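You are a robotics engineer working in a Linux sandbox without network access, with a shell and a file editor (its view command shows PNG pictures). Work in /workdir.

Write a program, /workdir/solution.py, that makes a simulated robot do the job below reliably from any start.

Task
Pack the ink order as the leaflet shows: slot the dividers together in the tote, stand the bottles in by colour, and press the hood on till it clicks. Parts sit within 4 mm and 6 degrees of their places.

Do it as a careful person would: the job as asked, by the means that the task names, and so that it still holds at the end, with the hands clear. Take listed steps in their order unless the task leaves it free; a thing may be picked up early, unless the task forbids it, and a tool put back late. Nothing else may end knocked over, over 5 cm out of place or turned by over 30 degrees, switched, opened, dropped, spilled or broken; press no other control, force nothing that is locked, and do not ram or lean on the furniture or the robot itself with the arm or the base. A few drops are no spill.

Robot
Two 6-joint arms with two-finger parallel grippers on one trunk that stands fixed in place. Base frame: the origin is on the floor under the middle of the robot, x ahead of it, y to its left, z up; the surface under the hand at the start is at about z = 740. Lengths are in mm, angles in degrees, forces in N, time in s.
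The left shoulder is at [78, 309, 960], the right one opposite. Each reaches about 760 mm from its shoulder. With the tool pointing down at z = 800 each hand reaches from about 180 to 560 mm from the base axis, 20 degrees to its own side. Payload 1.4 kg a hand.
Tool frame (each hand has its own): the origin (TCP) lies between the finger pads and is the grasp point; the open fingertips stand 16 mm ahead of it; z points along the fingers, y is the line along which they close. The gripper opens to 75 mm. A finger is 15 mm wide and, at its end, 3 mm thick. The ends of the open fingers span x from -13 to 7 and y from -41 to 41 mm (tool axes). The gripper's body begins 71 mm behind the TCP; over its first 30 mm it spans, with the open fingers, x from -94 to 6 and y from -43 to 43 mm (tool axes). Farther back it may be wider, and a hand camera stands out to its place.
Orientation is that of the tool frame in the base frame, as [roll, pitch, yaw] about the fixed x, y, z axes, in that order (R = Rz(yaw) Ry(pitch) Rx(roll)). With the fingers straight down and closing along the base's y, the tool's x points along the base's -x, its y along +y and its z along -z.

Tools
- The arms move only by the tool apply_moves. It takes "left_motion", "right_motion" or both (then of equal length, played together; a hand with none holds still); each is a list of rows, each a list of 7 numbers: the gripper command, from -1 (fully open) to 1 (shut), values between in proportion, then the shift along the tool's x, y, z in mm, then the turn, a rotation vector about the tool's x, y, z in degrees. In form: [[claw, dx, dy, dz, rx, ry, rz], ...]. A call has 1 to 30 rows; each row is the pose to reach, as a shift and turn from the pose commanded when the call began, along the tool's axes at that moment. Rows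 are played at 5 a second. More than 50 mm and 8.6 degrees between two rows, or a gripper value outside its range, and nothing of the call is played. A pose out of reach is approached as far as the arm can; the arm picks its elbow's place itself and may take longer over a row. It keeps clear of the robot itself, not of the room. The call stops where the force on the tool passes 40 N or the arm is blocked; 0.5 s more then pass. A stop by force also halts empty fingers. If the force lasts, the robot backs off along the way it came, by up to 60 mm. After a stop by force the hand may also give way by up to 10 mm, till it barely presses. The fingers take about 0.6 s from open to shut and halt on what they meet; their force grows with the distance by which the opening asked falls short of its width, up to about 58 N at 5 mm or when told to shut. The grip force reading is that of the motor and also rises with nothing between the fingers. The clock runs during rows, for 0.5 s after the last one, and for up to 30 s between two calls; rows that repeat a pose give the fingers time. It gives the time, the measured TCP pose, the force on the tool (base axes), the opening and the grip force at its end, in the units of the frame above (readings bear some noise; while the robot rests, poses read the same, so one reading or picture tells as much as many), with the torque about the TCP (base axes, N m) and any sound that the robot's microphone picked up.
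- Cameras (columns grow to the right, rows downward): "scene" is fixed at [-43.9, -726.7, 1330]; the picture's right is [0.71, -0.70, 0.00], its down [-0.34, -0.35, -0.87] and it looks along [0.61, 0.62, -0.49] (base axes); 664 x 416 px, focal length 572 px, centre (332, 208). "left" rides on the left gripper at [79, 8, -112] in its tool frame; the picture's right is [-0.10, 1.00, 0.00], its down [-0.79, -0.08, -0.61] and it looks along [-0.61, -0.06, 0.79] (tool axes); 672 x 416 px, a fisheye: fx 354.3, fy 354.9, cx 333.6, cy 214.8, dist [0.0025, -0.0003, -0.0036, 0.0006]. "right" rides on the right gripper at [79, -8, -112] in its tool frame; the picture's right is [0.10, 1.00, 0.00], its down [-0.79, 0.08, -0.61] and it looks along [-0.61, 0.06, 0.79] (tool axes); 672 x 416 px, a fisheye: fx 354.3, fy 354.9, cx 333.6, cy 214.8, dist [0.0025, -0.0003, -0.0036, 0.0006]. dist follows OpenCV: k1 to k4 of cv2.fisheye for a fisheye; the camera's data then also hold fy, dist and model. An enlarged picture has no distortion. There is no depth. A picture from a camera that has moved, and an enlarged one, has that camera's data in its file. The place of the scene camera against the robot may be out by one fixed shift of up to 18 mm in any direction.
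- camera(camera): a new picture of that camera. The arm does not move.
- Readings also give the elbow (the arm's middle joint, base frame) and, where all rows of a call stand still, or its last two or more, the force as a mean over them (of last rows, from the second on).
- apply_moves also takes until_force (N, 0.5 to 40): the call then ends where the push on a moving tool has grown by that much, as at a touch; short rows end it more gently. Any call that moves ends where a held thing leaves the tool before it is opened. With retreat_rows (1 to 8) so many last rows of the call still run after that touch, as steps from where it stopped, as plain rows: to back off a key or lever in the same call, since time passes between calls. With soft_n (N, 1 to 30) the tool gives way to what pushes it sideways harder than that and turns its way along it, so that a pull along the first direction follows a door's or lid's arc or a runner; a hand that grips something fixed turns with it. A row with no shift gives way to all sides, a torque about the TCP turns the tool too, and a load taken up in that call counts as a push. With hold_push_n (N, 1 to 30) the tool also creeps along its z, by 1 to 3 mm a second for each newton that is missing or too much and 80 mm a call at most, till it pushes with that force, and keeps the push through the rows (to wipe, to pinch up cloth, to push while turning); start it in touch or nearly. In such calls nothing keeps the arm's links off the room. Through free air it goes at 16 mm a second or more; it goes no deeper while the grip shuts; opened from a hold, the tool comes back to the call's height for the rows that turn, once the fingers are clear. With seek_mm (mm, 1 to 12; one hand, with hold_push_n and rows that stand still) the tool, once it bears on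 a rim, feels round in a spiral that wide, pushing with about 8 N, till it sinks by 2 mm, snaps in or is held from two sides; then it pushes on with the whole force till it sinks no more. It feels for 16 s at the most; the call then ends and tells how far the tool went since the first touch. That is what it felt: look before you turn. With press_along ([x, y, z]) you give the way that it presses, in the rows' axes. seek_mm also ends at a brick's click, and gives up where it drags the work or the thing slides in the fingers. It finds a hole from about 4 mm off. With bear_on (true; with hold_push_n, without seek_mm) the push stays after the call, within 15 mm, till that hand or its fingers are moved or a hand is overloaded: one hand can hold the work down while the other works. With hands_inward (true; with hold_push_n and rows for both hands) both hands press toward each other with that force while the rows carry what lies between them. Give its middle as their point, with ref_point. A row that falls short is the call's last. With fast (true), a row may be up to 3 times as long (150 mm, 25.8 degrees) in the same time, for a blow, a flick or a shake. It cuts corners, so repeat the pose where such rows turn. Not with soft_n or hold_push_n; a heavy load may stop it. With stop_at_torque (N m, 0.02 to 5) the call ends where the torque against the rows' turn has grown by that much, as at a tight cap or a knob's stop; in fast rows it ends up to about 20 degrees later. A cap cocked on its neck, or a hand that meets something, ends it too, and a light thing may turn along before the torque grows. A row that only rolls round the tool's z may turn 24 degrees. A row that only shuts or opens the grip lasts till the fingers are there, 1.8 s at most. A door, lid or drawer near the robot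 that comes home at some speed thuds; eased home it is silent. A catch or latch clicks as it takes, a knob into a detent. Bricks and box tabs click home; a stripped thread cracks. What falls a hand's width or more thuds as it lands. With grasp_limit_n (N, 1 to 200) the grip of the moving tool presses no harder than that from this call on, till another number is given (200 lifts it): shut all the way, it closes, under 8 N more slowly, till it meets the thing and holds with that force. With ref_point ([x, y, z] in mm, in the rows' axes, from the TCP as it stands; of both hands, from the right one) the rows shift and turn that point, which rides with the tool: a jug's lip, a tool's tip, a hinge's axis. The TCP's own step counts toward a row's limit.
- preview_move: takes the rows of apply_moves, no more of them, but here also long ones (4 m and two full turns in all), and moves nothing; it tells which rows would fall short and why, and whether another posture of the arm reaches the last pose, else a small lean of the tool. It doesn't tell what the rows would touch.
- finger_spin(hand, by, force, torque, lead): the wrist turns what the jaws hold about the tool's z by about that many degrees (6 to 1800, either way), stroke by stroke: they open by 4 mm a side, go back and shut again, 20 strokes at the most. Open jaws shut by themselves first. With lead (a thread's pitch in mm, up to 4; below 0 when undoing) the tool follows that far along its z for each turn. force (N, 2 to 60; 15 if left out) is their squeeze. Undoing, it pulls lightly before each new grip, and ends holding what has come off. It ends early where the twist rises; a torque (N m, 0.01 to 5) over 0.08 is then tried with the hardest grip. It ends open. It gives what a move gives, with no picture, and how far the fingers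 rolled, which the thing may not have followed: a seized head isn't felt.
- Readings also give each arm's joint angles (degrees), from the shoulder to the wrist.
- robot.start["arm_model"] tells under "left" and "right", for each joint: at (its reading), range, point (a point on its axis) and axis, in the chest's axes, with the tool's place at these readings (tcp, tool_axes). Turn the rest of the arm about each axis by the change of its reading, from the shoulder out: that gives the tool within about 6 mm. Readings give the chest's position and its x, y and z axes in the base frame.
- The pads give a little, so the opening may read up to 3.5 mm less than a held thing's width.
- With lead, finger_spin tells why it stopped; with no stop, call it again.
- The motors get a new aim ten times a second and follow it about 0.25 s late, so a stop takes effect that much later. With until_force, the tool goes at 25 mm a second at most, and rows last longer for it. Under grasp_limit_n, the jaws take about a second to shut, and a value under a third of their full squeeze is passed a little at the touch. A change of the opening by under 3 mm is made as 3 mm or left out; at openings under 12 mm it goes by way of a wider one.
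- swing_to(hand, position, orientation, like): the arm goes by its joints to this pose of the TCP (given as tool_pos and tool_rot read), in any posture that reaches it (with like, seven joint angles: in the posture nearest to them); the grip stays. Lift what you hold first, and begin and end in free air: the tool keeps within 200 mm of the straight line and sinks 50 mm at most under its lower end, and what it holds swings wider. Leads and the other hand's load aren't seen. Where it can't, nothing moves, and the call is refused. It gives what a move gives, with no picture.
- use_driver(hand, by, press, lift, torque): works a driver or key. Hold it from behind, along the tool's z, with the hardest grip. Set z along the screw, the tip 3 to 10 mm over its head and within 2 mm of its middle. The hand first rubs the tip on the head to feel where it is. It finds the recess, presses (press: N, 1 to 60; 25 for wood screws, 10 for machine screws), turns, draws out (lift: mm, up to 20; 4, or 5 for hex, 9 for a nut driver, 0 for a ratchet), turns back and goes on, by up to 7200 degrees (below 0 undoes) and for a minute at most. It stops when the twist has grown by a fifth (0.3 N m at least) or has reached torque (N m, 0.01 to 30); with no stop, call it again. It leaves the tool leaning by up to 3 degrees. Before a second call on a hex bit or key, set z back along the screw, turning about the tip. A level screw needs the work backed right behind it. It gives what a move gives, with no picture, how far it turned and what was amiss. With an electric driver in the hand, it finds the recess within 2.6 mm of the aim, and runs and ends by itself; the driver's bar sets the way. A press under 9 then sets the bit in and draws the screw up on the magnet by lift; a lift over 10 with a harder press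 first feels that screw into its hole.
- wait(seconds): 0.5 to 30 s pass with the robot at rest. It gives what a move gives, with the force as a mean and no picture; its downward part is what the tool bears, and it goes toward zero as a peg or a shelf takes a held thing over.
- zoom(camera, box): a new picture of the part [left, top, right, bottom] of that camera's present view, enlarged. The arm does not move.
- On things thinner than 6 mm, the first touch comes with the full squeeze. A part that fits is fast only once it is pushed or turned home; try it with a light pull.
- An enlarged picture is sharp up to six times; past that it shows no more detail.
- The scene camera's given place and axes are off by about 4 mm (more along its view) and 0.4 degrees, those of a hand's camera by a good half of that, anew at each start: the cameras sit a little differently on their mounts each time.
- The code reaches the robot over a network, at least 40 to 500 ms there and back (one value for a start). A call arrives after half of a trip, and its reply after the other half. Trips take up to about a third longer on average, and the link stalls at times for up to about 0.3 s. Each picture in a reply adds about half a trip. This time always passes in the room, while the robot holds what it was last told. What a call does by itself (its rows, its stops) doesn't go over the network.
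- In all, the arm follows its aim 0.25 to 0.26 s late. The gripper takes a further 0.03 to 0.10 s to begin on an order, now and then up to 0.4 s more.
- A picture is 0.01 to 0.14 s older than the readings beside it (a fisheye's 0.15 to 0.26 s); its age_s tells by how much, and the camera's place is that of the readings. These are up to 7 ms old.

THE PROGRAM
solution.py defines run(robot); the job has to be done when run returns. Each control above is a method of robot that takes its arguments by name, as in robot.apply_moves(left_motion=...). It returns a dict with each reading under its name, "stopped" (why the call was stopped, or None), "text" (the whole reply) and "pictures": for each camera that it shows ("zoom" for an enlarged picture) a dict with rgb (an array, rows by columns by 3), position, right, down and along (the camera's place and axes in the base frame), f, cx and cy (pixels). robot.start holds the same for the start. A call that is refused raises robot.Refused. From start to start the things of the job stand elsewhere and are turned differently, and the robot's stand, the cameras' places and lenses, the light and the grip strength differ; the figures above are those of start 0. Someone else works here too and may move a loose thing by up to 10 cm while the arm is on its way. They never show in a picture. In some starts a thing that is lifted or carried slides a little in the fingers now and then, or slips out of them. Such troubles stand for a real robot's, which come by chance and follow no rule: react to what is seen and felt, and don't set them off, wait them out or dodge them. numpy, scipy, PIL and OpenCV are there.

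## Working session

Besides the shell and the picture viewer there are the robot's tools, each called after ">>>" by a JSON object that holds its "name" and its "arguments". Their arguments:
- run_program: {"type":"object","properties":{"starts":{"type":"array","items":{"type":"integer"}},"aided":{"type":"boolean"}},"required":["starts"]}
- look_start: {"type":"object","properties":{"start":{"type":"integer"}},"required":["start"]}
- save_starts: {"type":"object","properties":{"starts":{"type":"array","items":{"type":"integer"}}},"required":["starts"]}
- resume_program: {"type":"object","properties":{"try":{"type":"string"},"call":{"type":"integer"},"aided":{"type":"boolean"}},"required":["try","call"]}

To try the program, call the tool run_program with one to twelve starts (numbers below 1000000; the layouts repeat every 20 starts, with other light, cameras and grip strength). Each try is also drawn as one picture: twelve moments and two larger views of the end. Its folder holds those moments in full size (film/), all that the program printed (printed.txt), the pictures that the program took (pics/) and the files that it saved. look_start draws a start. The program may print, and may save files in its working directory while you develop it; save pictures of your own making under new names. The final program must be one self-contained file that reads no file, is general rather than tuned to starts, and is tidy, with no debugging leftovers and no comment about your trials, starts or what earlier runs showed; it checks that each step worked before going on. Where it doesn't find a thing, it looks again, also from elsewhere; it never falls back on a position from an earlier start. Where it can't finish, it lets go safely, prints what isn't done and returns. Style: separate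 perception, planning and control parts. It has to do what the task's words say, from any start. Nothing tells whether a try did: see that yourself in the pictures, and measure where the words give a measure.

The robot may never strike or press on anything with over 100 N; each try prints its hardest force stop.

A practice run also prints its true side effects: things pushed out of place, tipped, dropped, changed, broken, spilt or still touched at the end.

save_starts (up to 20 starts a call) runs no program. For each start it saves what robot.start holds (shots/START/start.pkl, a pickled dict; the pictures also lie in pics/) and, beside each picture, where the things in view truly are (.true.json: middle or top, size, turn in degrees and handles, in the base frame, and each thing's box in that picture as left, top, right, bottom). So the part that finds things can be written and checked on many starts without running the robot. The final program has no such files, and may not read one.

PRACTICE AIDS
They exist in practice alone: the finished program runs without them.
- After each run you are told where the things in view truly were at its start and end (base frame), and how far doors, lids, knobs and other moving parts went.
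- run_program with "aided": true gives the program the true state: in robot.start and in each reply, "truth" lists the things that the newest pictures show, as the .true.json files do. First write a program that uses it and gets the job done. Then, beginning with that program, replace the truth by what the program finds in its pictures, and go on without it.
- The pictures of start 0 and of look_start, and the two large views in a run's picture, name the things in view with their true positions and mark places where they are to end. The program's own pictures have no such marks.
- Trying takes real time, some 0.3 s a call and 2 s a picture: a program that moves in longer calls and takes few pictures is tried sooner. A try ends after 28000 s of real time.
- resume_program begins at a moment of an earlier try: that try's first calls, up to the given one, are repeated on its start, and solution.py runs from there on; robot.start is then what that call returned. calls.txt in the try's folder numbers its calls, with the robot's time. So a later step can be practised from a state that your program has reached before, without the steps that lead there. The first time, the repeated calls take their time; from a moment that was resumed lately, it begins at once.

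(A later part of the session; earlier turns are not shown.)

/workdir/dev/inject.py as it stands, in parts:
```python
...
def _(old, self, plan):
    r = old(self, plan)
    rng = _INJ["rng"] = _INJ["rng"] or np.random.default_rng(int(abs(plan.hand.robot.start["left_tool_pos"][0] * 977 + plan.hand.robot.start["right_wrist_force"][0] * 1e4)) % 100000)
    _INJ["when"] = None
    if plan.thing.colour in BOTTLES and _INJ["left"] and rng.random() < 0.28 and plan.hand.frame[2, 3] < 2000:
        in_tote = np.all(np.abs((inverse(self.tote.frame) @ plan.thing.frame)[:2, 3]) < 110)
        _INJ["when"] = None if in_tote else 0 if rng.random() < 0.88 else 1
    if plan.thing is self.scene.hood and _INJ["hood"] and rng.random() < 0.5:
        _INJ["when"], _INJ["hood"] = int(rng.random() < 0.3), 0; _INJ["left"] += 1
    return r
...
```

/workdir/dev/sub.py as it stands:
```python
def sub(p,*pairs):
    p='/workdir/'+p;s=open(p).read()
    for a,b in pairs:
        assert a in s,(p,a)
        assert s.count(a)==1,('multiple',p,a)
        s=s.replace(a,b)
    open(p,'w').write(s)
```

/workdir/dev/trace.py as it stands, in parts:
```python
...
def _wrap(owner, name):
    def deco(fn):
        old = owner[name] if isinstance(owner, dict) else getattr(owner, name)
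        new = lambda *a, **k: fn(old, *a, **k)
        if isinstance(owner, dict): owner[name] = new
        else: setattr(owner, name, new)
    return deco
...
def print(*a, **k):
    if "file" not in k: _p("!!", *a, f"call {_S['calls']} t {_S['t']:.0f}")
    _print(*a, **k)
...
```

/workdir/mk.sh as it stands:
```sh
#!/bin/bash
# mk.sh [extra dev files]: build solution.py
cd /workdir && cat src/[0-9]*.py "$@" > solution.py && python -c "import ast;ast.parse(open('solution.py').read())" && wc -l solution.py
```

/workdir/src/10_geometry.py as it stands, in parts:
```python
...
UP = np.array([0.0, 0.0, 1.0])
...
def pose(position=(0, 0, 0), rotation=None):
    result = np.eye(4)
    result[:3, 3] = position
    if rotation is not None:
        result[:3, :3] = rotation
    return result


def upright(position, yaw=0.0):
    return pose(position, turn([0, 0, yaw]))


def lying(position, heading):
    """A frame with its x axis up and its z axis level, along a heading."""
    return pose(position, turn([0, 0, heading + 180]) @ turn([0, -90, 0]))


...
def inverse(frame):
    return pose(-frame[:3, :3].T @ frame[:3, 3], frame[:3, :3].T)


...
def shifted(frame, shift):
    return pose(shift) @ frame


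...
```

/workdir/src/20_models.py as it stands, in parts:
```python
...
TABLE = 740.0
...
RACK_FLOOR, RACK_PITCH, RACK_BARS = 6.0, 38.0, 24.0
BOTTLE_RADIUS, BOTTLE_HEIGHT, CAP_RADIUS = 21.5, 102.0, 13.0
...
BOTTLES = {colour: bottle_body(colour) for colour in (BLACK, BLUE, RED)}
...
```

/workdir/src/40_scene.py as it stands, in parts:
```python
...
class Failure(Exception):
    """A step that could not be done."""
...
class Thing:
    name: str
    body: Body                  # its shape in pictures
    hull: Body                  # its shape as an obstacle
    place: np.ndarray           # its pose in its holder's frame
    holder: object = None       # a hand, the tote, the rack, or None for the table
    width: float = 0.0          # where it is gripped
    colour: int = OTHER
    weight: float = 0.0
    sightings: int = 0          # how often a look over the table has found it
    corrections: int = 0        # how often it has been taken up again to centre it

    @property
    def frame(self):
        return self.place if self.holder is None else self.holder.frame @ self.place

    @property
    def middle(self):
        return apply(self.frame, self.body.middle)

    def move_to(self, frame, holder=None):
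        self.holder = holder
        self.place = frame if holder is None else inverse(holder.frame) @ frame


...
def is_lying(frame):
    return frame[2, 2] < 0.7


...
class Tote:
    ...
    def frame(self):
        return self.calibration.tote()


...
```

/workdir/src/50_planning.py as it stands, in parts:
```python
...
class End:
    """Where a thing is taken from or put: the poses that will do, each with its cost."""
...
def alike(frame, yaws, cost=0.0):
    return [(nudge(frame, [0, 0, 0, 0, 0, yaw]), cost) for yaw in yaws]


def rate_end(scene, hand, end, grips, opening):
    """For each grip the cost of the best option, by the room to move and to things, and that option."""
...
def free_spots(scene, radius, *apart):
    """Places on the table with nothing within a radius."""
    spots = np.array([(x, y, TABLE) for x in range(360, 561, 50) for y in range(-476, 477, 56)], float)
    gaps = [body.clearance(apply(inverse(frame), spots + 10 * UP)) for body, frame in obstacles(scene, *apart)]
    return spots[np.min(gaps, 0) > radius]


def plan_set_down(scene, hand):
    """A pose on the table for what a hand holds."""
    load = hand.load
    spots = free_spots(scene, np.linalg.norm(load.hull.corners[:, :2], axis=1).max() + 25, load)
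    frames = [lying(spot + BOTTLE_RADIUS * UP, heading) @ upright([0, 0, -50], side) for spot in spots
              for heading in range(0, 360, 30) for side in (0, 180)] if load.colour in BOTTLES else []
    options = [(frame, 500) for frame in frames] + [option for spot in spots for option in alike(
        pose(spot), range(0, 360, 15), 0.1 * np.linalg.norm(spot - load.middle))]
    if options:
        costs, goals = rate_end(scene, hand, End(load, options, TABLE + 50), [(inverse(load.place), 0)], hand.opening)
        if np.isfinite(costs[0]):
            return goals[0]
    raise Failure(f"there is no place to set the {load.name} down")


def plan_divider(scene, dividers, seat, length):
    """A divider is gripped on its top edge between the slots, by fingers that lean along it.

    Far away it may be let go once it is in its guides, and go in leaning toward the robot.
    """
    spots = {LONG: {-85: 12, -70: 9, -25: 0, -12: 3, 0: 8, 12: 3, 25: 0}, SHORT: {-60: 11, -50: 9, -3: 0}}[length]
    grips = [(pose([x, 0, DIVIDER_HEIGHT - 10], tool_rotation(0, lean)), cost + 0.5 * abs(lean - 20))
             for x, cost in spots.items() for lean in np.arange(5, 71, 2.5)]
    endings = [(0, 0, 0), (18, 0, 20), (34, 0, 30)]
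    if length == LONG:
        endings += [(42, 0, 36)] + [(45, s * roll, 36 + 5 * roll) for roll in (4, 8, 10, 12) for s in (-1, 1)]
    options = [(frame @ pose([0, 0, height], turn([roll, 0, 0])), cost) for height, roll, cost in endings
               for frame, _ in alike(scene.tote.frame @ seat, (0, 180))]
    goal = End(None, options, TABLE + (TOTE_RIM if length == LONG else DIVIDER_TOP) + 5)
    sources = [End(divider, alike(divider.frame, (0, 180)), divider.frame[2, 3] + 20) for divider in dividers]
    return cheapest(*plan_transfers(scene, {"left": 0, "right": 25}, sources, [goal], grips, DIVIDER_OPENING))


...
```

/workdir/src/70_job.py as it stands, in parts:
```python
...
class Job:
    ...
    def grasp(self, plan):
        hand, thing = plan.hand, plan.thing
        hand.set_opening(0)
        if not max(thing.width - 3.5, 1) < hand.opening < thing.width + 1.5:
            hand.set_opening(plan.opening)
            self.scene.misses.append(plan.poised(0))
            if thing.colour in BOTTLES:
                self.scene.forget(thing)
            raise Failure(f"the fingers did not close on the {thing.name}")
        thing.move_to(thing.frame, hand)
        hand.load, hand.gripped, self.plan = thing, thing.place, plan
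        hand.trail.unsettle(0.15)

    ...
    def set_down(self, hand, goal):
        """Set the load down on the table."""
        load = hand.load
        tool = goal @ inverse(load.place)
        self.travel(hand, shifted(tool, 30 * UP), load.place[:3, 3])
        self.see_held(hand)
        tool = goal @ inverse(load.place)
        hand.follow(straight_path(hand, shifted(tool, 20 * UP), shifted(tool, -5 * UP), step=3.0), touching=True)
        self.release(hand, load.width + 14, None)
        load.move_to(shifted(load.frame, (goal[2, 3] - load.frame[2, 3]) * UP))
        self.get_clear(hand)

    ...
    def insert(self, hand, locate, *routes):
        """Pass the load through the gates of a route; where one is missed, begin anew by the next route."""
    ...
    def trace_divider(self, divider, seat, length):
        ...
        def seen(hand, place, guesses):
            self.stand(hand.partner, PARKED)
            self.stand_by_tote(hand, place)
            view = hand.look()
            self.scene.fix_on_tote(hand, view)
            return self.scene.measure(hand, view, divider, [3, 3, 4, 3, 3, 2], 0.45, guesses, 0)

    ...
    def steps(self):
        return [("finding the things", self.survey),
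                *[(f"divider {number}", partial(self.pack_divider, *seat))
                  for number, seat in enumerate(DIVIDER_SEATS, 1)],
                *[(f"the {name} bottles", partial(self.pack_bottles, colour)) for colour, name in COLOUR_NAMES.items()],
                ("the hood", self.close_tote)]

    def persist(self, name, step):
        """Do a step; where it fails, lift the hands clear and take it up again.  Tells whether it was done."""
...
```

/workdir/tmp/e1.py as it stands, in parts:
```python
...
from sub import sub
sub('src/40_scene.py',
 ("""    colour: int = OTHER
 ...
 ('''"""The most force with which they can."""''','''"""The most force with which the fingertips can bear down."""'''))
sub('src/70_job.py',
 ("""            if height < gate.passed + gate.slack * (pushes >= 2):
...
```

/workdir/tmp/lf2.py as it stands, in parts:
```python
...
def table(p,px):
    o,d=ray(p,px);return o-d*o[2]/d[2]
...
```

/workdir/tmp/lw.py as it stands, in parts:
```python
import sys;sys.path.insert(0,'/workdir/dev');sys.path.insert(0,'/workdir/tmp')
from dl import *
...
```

```bash
cd /workdir && cat > tmp/ed4.py <<'E'
import sys;sys.path.insert(0,'/workdir/dev')
from sub import sub
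s=open('/workdir/src/50_planning.py').read()
a=s.index('def plan_set_down(');b=s.index('def plan_divider(')
s=s[:a]+'''def plan_set_down(scene, hand):
    """A pose for what a hand holds: a bottle stands or else lies on a free spot, other things go where they were."""
    load, options = hand.load, []
    for spot in free_spots(scene, BOTTLE_RADIUS + 26, load) if load.colour in BOTTLES else ():
        options += alike(pose(spot), range(0, 360, 15), 0.1 * np.linalg.norm(spot - load.middle))
        options += [(lying(spot + BOTTLE_RADIUS * UP, heading) @ upright([0, 0, -50], side), 500)
                    for heading in range(0, 360, 30) for side in (0, 180)]
    end = End(load, options or alike(load.home, (0, 180)), TABLE + 50)
    costs, goals = rate_end(scene, hand, end, [(inverse(load.place), 0)], hand.opening)
    if np.isinf(costs[0]) and options:
        raise Failure(f"there is no place to set the {load.name} down")
    return goals[0]


'''+s[b:]
open('/workdir/src/50_planning.py','w').write(s)
sub('src/40_scene.py',('''    corrections: int = 0 ''','''    home: np.ndarray = None     # its pose when it was first taken up
    corrections: int = 0 '''))
sub('src/70_job.py',('''        thing.move_to(thing.frame, hand)
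''','''        if thing.home is None:
            thing.home = thing.frame
        thing.move_to(thing.frame, hand)
'''),("3, 3, 2], 0.45, guesses, 0)","3, 3, 2], 0.52, guesses, 0)"),
('''"""Set the load down on the table."""''','''"""Set the load down, and lift the hand clear."""'''))
E
python tmp/ed4.py; ./mk.sh; grep -n "def rate_end" -A17 src/50_planning.py | tail -6
```

```text
2401 solution.py
152-    costs = (costs[:, None] + MISS_COST * misses + np.where(gaps < 5, np.inf, 0.35 * np.maximum(24 - gaps, 0) ** 2)
153-             + 0.15 * np.maximum(22 - room, 0) ** 2
154-             + 0.04 * np.abs(joints[..., 5]) + 0.1 * np.abs(joints[..., 4] - 90))
155-    return costs.min(0), frames[costs.argmin(0)]
156-
157-
```

```bash
cd /workdir && python - <<'E'
import sys;sys.path.insert(0,'/workdir/dev')
from sub import sub
sub('src/50_planning.py',("    if np.isinf(costs[0]) and options:\n","    if np.isinf(costs[0]):\n"))
E
cat > dev/giveup.py <<'E'

# ---- dev: give up with a divider, and then the hood, in the hand ----
ATTEMPTS = 2
@_wrap(Job, "insert")
def _(old, self, hand, *a):
    raise Failure("made to fail")
def _run(robot):
    job = Job(robot); steps = job.steps()
    for name, step in (steps[0], steps[1 if robot.start["left_tool_pos"][0] * 10 % 2 < 1 else 3], steps[-1]):
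        print(name, job.persist(name, step), job.persist("withdrawing", job.withdraw))
E
./mk.sh dev/trace.py dev/giveup.py
```

```text
2571 solution.py
```

>>> {"name": "run_program", "arguments": {"starts": [0,7,13,19], "aided": true}}

```text
start 0: the program ran to its end; ended at 197 s after 68 calls; force stops 0; side effects: none; picture: runs/047_start0/film.png
truly, at the start (base frame, mm): short divider middle [563.0, 147.0, 782.0], turned 1.0 degrees; short divider middle [562.0, 185.0, 782.0], turned 1.0 degrees; short divider middle [562.0, 223.0, 782.0], turned 1.0 degrees; long divider middle [561.0, 261.0, 782.0], turned 1.0 degrees; long divider middle [561.0, 299.0, 782.0], turned 1.0 degrees; red ink bottle middle [515.0, -264.0, 791.0], turned -90.0 degrees; blue ink bottle middle [353.0, -134.0, 791.0], turned -54.0 degrees; blue ink bottle middle [366.0, -344.0, 791.0], turned -42.0 degrees; red ink bottle middle [631.0, -183.0, 791.0], turned 4.0 degrees; black ink bottle middle [378.0, -223.0, 791.0], turned -15.0 degrees; black ink bottle middle [515.0, -338.0, 791.0], turned 25.0 degrees; black ink bottle middle [440.0, -338.0, 791.0], turned 48.0 degrees; black ink bottle middle [619.0, -271.0, 791.0], turned 86.0 degrees; red ink bottle middle [436.0, -426.0, 791.0], turned 61.0 degrees; blue ink bottle middle [570.0, -437.0, 791.0], turned 141.0 degrees; blue ink bottle middle [459.0, -178.0, 791.0], turned 128.0 degrees
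truly, at the end (base frame, mm): short divider middle [576.0, 147.0, 782.0], turned 2.0 degrees; short divider middle [575.0, 185.0, 782.0], turned 2.0 degrees; short divider middle [574.0, 223.0, 782.0], turned 2.0 degrees; long divider middle [572.0, 261.0, 782.0], turned 2.0 degrees; long divider middle [570.0, 299.0, 782.0], turned 2.0 degrees; red ink bottle middle [515.0, -264.0, 791.0], turned -90.0 degrees; blue ink bottle middle [353.0, -134.0, 791.0], turned -54.0 degrees; blue ink bottle middle [366.0, -344.0, 791.0], turned -42.0 degrees; red ink bottle middle [631.0, -183.0, 791.0], turned 4.0 degrees; black ink bottle middle [378.0, -223.0, 791.0], turned -15.0 degrees; black ink bottle middle [515.0, -338.0, 791.0], turned 25.0 degrees; black ink bottle middle [440.0, -338.0, 791.0], turned 48.0 degrees; black ink bottle middle [619.0, -271.0, 791.0], turned 86.0 degrees; red ink bottle middle [436.0, -426.0, 791.0], turned 61.0 degrees; blue ink bottle middle [570.0, -437.0, 791.0], turned 141.0 degrees; blue ink bottle middle [459.0, -178.0, 791.0], turned 128.0 degrees
finding the things True True
Setback with divider 3: made to fail.
Setback with divider 3: made to fail.
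divider 3 False True
Setback with the hood: made to fail.
Setback with the hood: made to fail.
the hood False True
calls 69 t 197.1 cpu 27

start 7: the program ran to its end; ended at 185 s after 72 calls; force stops 0; side effects: none; picture: runs/047_start7/film.png
truly, at the start (base frame, mm): short divider middle [521.0, 166.0, 782.0], turned -11.0 degrees; short divider middle [528.0, 203.0, 782.0], turned -11.0 degrees; short divider middle [535.0, 240.0, 782.0], turned -11.0 degrees; long divider middle [543.0, 278.0, 782.0], turned -11.0 degrees; long divider middle [550.0, 315.0, 782.0], turned -11.0 degrees; red ink bottle middle [503.0, -264.0, 791.0], turned -96.0 degrees; blue ink bottle middle [394.0, -119.0, 791.0], turned -68.0 degrees; blue ink bottle middle [413.0, -426.0, 791.0], turned -66.0 degrees; red ink bottle middle [673.0, -186.0, 791.0], turned -20.0 degrees; black ink bottle middle [360.0, -194.0, 791.0], turned 18.0 degrees; black ink bottle middle [518.0, -337.0, 791.0], turned 19.0 degrees; black ink bottle middle [328.0, -321.0, 791.0], turned 43.0 degrees; black ink bottle middle [671.0, -275.0, 791.0], turned 60.0 degrees; red ink bottle middle [405.0, -326.0, 791.0], turned 115.0 degrees; blue ink bottle middle [625.0, -456.0, 791.0], turned 83.0 degrees; blue ink bottle middle [506.0, -181.0, 791.0], turned 142.0 degrees
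truly, at the end (base frame, mm): short divider middle [548.0, 167.0, 782.0], turned -4.0 degrees; short divider middle [550.0, 200.0, 800.0], turned -11.0 degrees; short divider middle [553.0, 243.0, 782.0], turned -4.0 degrees; long divider middle [556.0, 281.0, 782.0], turned -4.0 degrees; long divider middle [559.0, 319.0, 782.0], turned -4.0 degrees; red ink bottle middle [503.0, -264.0, 791.0], turned -96.0 degrees; blue ink bottle middle [394.0, -119.0, 791.0], turned -68.0 degrees; blue ink bottle middle [413.0, -426.0, 791.0], turned -66.0 degrees; red ink bottle middle [673.0, -186.0, 791.0], turned -20.0 degrees; black ink bottle middle [360.0, -194.0, 791.0], turned 18.0 degrees; black ink bottle middle [518.0, -337.0, 791.0], turned 19.0 degrees; black ink bottle middle [328.0, -321.0, 791.0], turned 43.0 degrees; black ink bottle middle [671.0, -275.0, 791.0], turned 60.0 degrees; red ink bottle middle [405.0, -326.0, 791.0], turned 115.0 degrees; blue ink bottle middle [625.0, -456.0, 791.0], turned 83.0 degrees; blue ink bottle middle [506.0, -181.0, 791.0], turned 142.0 degrees
finding the things True True
Setback with divider 3: made to fail.
Setback with divider 3: made to fail.
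divider 3 False True
Setback with the hood: made to fail.
Setback with the hood: made to fail.
the hood False True
calls 73 t 184.7 cpu 29

start 13: the program ran to its end; ended at 195 s after 71 calls; force stops 0; side effects: none; picture: runs/047_start13/film.png
truly, at the start (base frame, mm): short divider middle [546.0, 70.0, 782.0], turned -2.0 degrees; short divider middle [547.0, 108.0, 782.0], turned -2.0 degrees; short divider middle [549.0, 146.0, 782.0], turned -2.0 degrees; long divider middle [550.0, 184.0, 782.0], turned -2.0 degrees; long divider middle [551.0, 222.0, 782.0], turned -2.0 degrees; red ink bottle middle [509.0, -367.0, 791.0], turned -101.0 degrees; blue ink bottle middle [324.0, -192.0, 791.0], turned -30.0 degrees; blue ink bottle middle [444.0, -515.0, 791.0], turned -32.0 degrees; red ink bottle middle [600.0, -281.0, 791.0], turned -7.0 degrees; black ink bottle middle [408.0, -339.0, 791.0], turned -13.0 degrees; black ink bottle middle [515.0, -438.0, 791.0], turned 25.0 degrees; black ink bottle middle [384.0, -425.0, 791.0], turned 32.0 degrees; black ink bottle middle [620.0, -353.0, 791.0], turned 78.0 degrees; red ink bottle middle [515.0, -532.0, 791.0], turned 99.0 degrees; blue ink bottle middle [664.0, -544.0, 791.0], turned 110.0 degrees; blue ink bottle middle [487.0, -296.0, 791.0], turned 160.0 degrees
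truly, at the end (base frame, mm): short divider middle [549.0, 66.0, 782.0], turned -6.0 degrees; short divider middle [553.0, 104.0, 782.0], turned -6.0 degrees; short divider middle [557.0, 141.0, 782.0], turned -6.0 degrees; long divider middle [560.0, 180.0, 782.0], turned -5.0 degrees; long divider middle [570.0, 216.0, 765.0], turned -5.0 degrees; red ink bottle middle [509.0, -367.0, 791.0], turned -101.0 degrees; blue ink bottle middle [324.0, -192.0, 791.0], turned -30.0 degrees; blue ink bottle middle [444.0, -515.0, 791.0], turned -32.0 degrees; red ink bottle middle [600.0, -281.0, 791.0], turned -7.0 degrees; black ink bottle middle [408.0, -339.0, 791.0], turned -13.0 degrees; black ink bottle middle [515.0, -438.0, 791.0], turned 25.0 degrees; black ink bottle middle [384.0, -425.0, 791.0], turned 32.0 degrees; black ink bottle middle [620.0, -353.0, 791.0], turned 78.0 degrees; red ink bottle middle [515.0, -532.0, 791.0], turned 99.0 degrees; blue ink bottle middle [664.0, -544.0, 791.0], turned 110.0 degrees; blue ink bottle middle [487.0, -296.0, 791.0], turned 160.0 degrees
finding the things True True
Setback with divider 1: made to fail.
Setback with divider 1: made to fail.
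divider 1 False True
Setback with the hood: made to fail.
Setback with the hood: made to fail.
the hood False True
calls 72 t 194.9 cpu 30

start 19: the program ran to its end; ended at 256 s after 87 calls; force stops 0; side effects: none; picture: runs/047_start19/film.png
truly, at the start (base frame, mm): short divider middle [531.0, 111.0, 782.0], turned 6.0 degrees; short divider middle [527.0, 149.0, 782.0], turned 6.0 degrees; short divider middle [523.0, 187.0, 782.0], turned 6.0 degrees; long divider middle [519.0, 225.0, 782.0], turned 6.0 degrees; long divider middle [516.0, 263.0, 782.0], turned 6.0 degrees; red ink bottle middle [554.0, -312.0, 791.0], turned -101.0 degrees; blue ink bottle middle [366.0, -166.0, 791.0], turned -57.0 degrees; blue ink bottle middle [466.0, -479.0, 791.0], turned -55.0 degrees; red ink bottle middle [641.0, -236.0, 791.0], turned -30.0 degrees; black ink bottle middle [389.0, -252.0, 791.0], turned -20.0 degrees; black ink bottle middle [457.0, -299.0, 791.0], turned -11.0 degrees; black ink bottle middle [463.0, -402.0, 791.0], turned 49.0 degrees; black ink bottle middle [714.0, -319.0, 791.0], turned 56.0 degrees; red ink bottle middle [567.0, -481.0, 791.0], turned 91.0 degrees; blue ink bottle middle [715.0, -481.0, 791.0], turned 105.0 degrees; blue ink bottle middle [526.0, -244.0, 791.0], turned 167.0 degrees
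truly, at the end (base frame, mm): short divider middle [535.0, 106.0, 782.0], turned 0.0 degrees; short divider middle [535.0, 144.0, 782.0], turned 0.0 degrees; short divider middle [535.0, 182.0, 782.0], turned 0.0 degrees; long divider middle [535.0, 220.0, 782.0], turned 0.0 degrees; long divider middle [538.0, 265.0, 800.0], turned 7.0 degrees; red ink bottle middle [554.0, -312.0, 791.0], turned -101.0 degrees; blue ink bottle middle [366.0, -166.0, 791.0], turned -57.0 degrees; blue ink bottle middle [466.0, -479.0, 791.0], turned -55.0 degrees; red ink bottle middle [641.0, -236.0, 791.0], turned -30.0 degrees; black ink bottle middle [389.0, -252.0, 791.0], turned -20.0 degrees; black ink bottle middle [457.0, -299.0, 791.0], turned -11.0 degrees; black ink bottle middle [463.0, -402.0, 791.0], turned 49.0 degrees; black ink bottle middle [714.0, -319.0, 791.0], turned 56.0 degrees; red ink bottle middle [567.0, -481.0, 791.0], turned 91.0 degrees; blue ink bottle middle [715.0, -481.0, 791.0], turned 105.0 degrees; blue ink bottle middle [526.0, -244.0, 791.0], turned 167.0 degrees
finding the things True True
Setback with divider 1: made to fail.
Setback with divider 1: made to fail.
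divider 1 False True
Setback with the hood: made to fail.
Setback with the hood: made to fail.
the hood False True
calls 88 t 255.3 cpu 38
```

View /workdir/runs/047_start13/film.png

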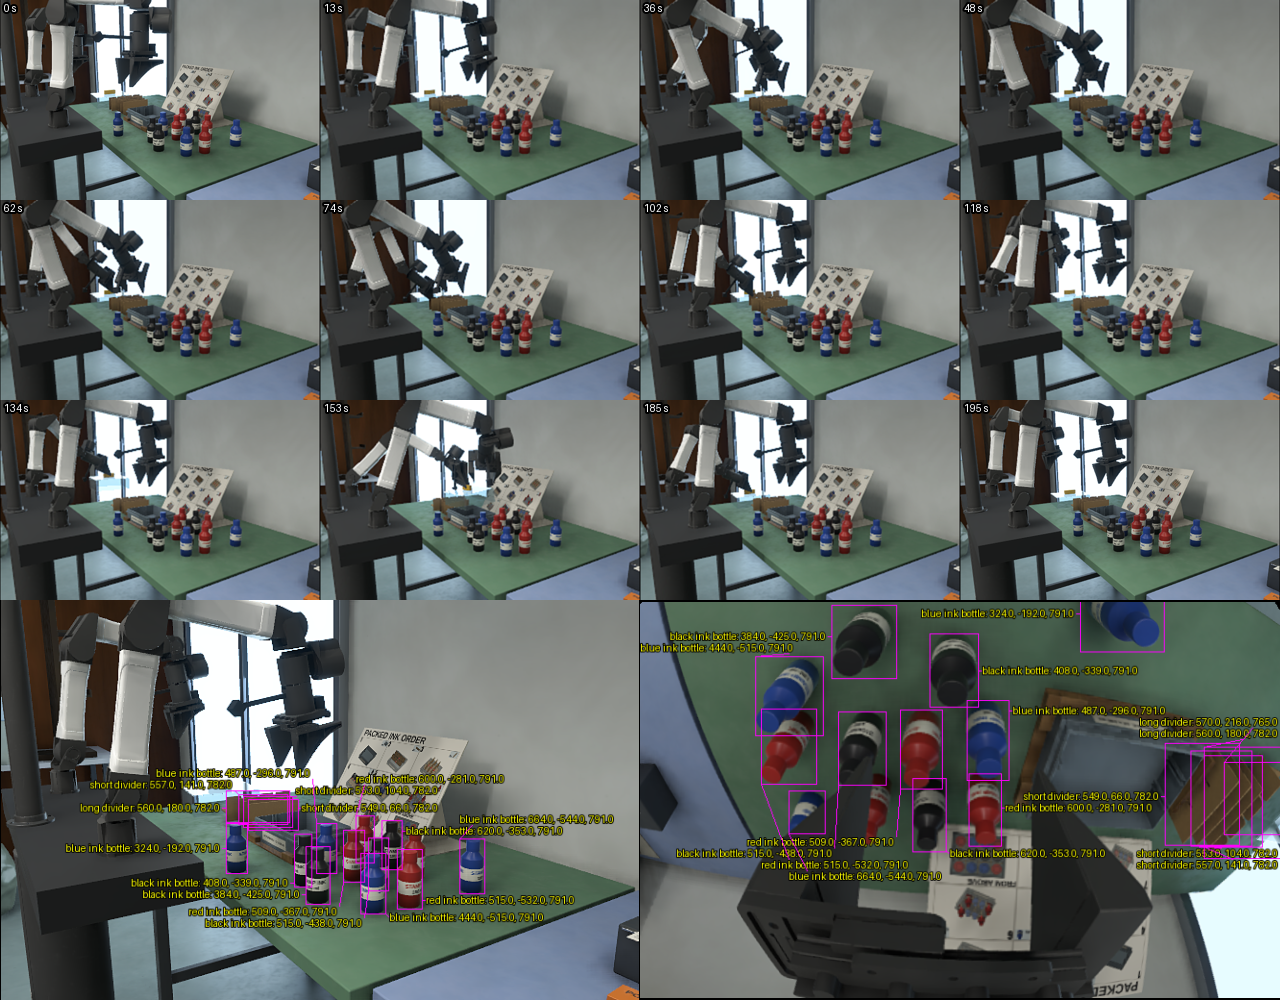

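```bash
cd /workdir && python - <<'E'
import sys;sys.path.insert(0,'/workdir/dev')
from sub import sub
sub('src/50_planning.py',("""    end = End(load, options or alike(load.home, (0, 180)), TABLE + 50)
""","""    home = shifted(load.home, RACK_BARS * UP) if load in scene.dividers else load.home     # over its groove
    end = End(load, options or alike(home, (0, 180)), TABLE + 50)
"""))
s=open('/workdir/dev/inject.py').read()
s=s.replace("rng.random() < 0.28 and plan.hand.frame[2, 3] < 2000","rng.random() < (0.8 if plan.thing.frame[0, 3] > 575 and not is_lying(plan.thing.frame) else 0.04)").replace("left=4","left=3")
open('/workdir/dev/inject2.py','w').write(s)
E
./mk.sh dev/trace.py dev/inject2.py
```

```text
2590 solution.py
```

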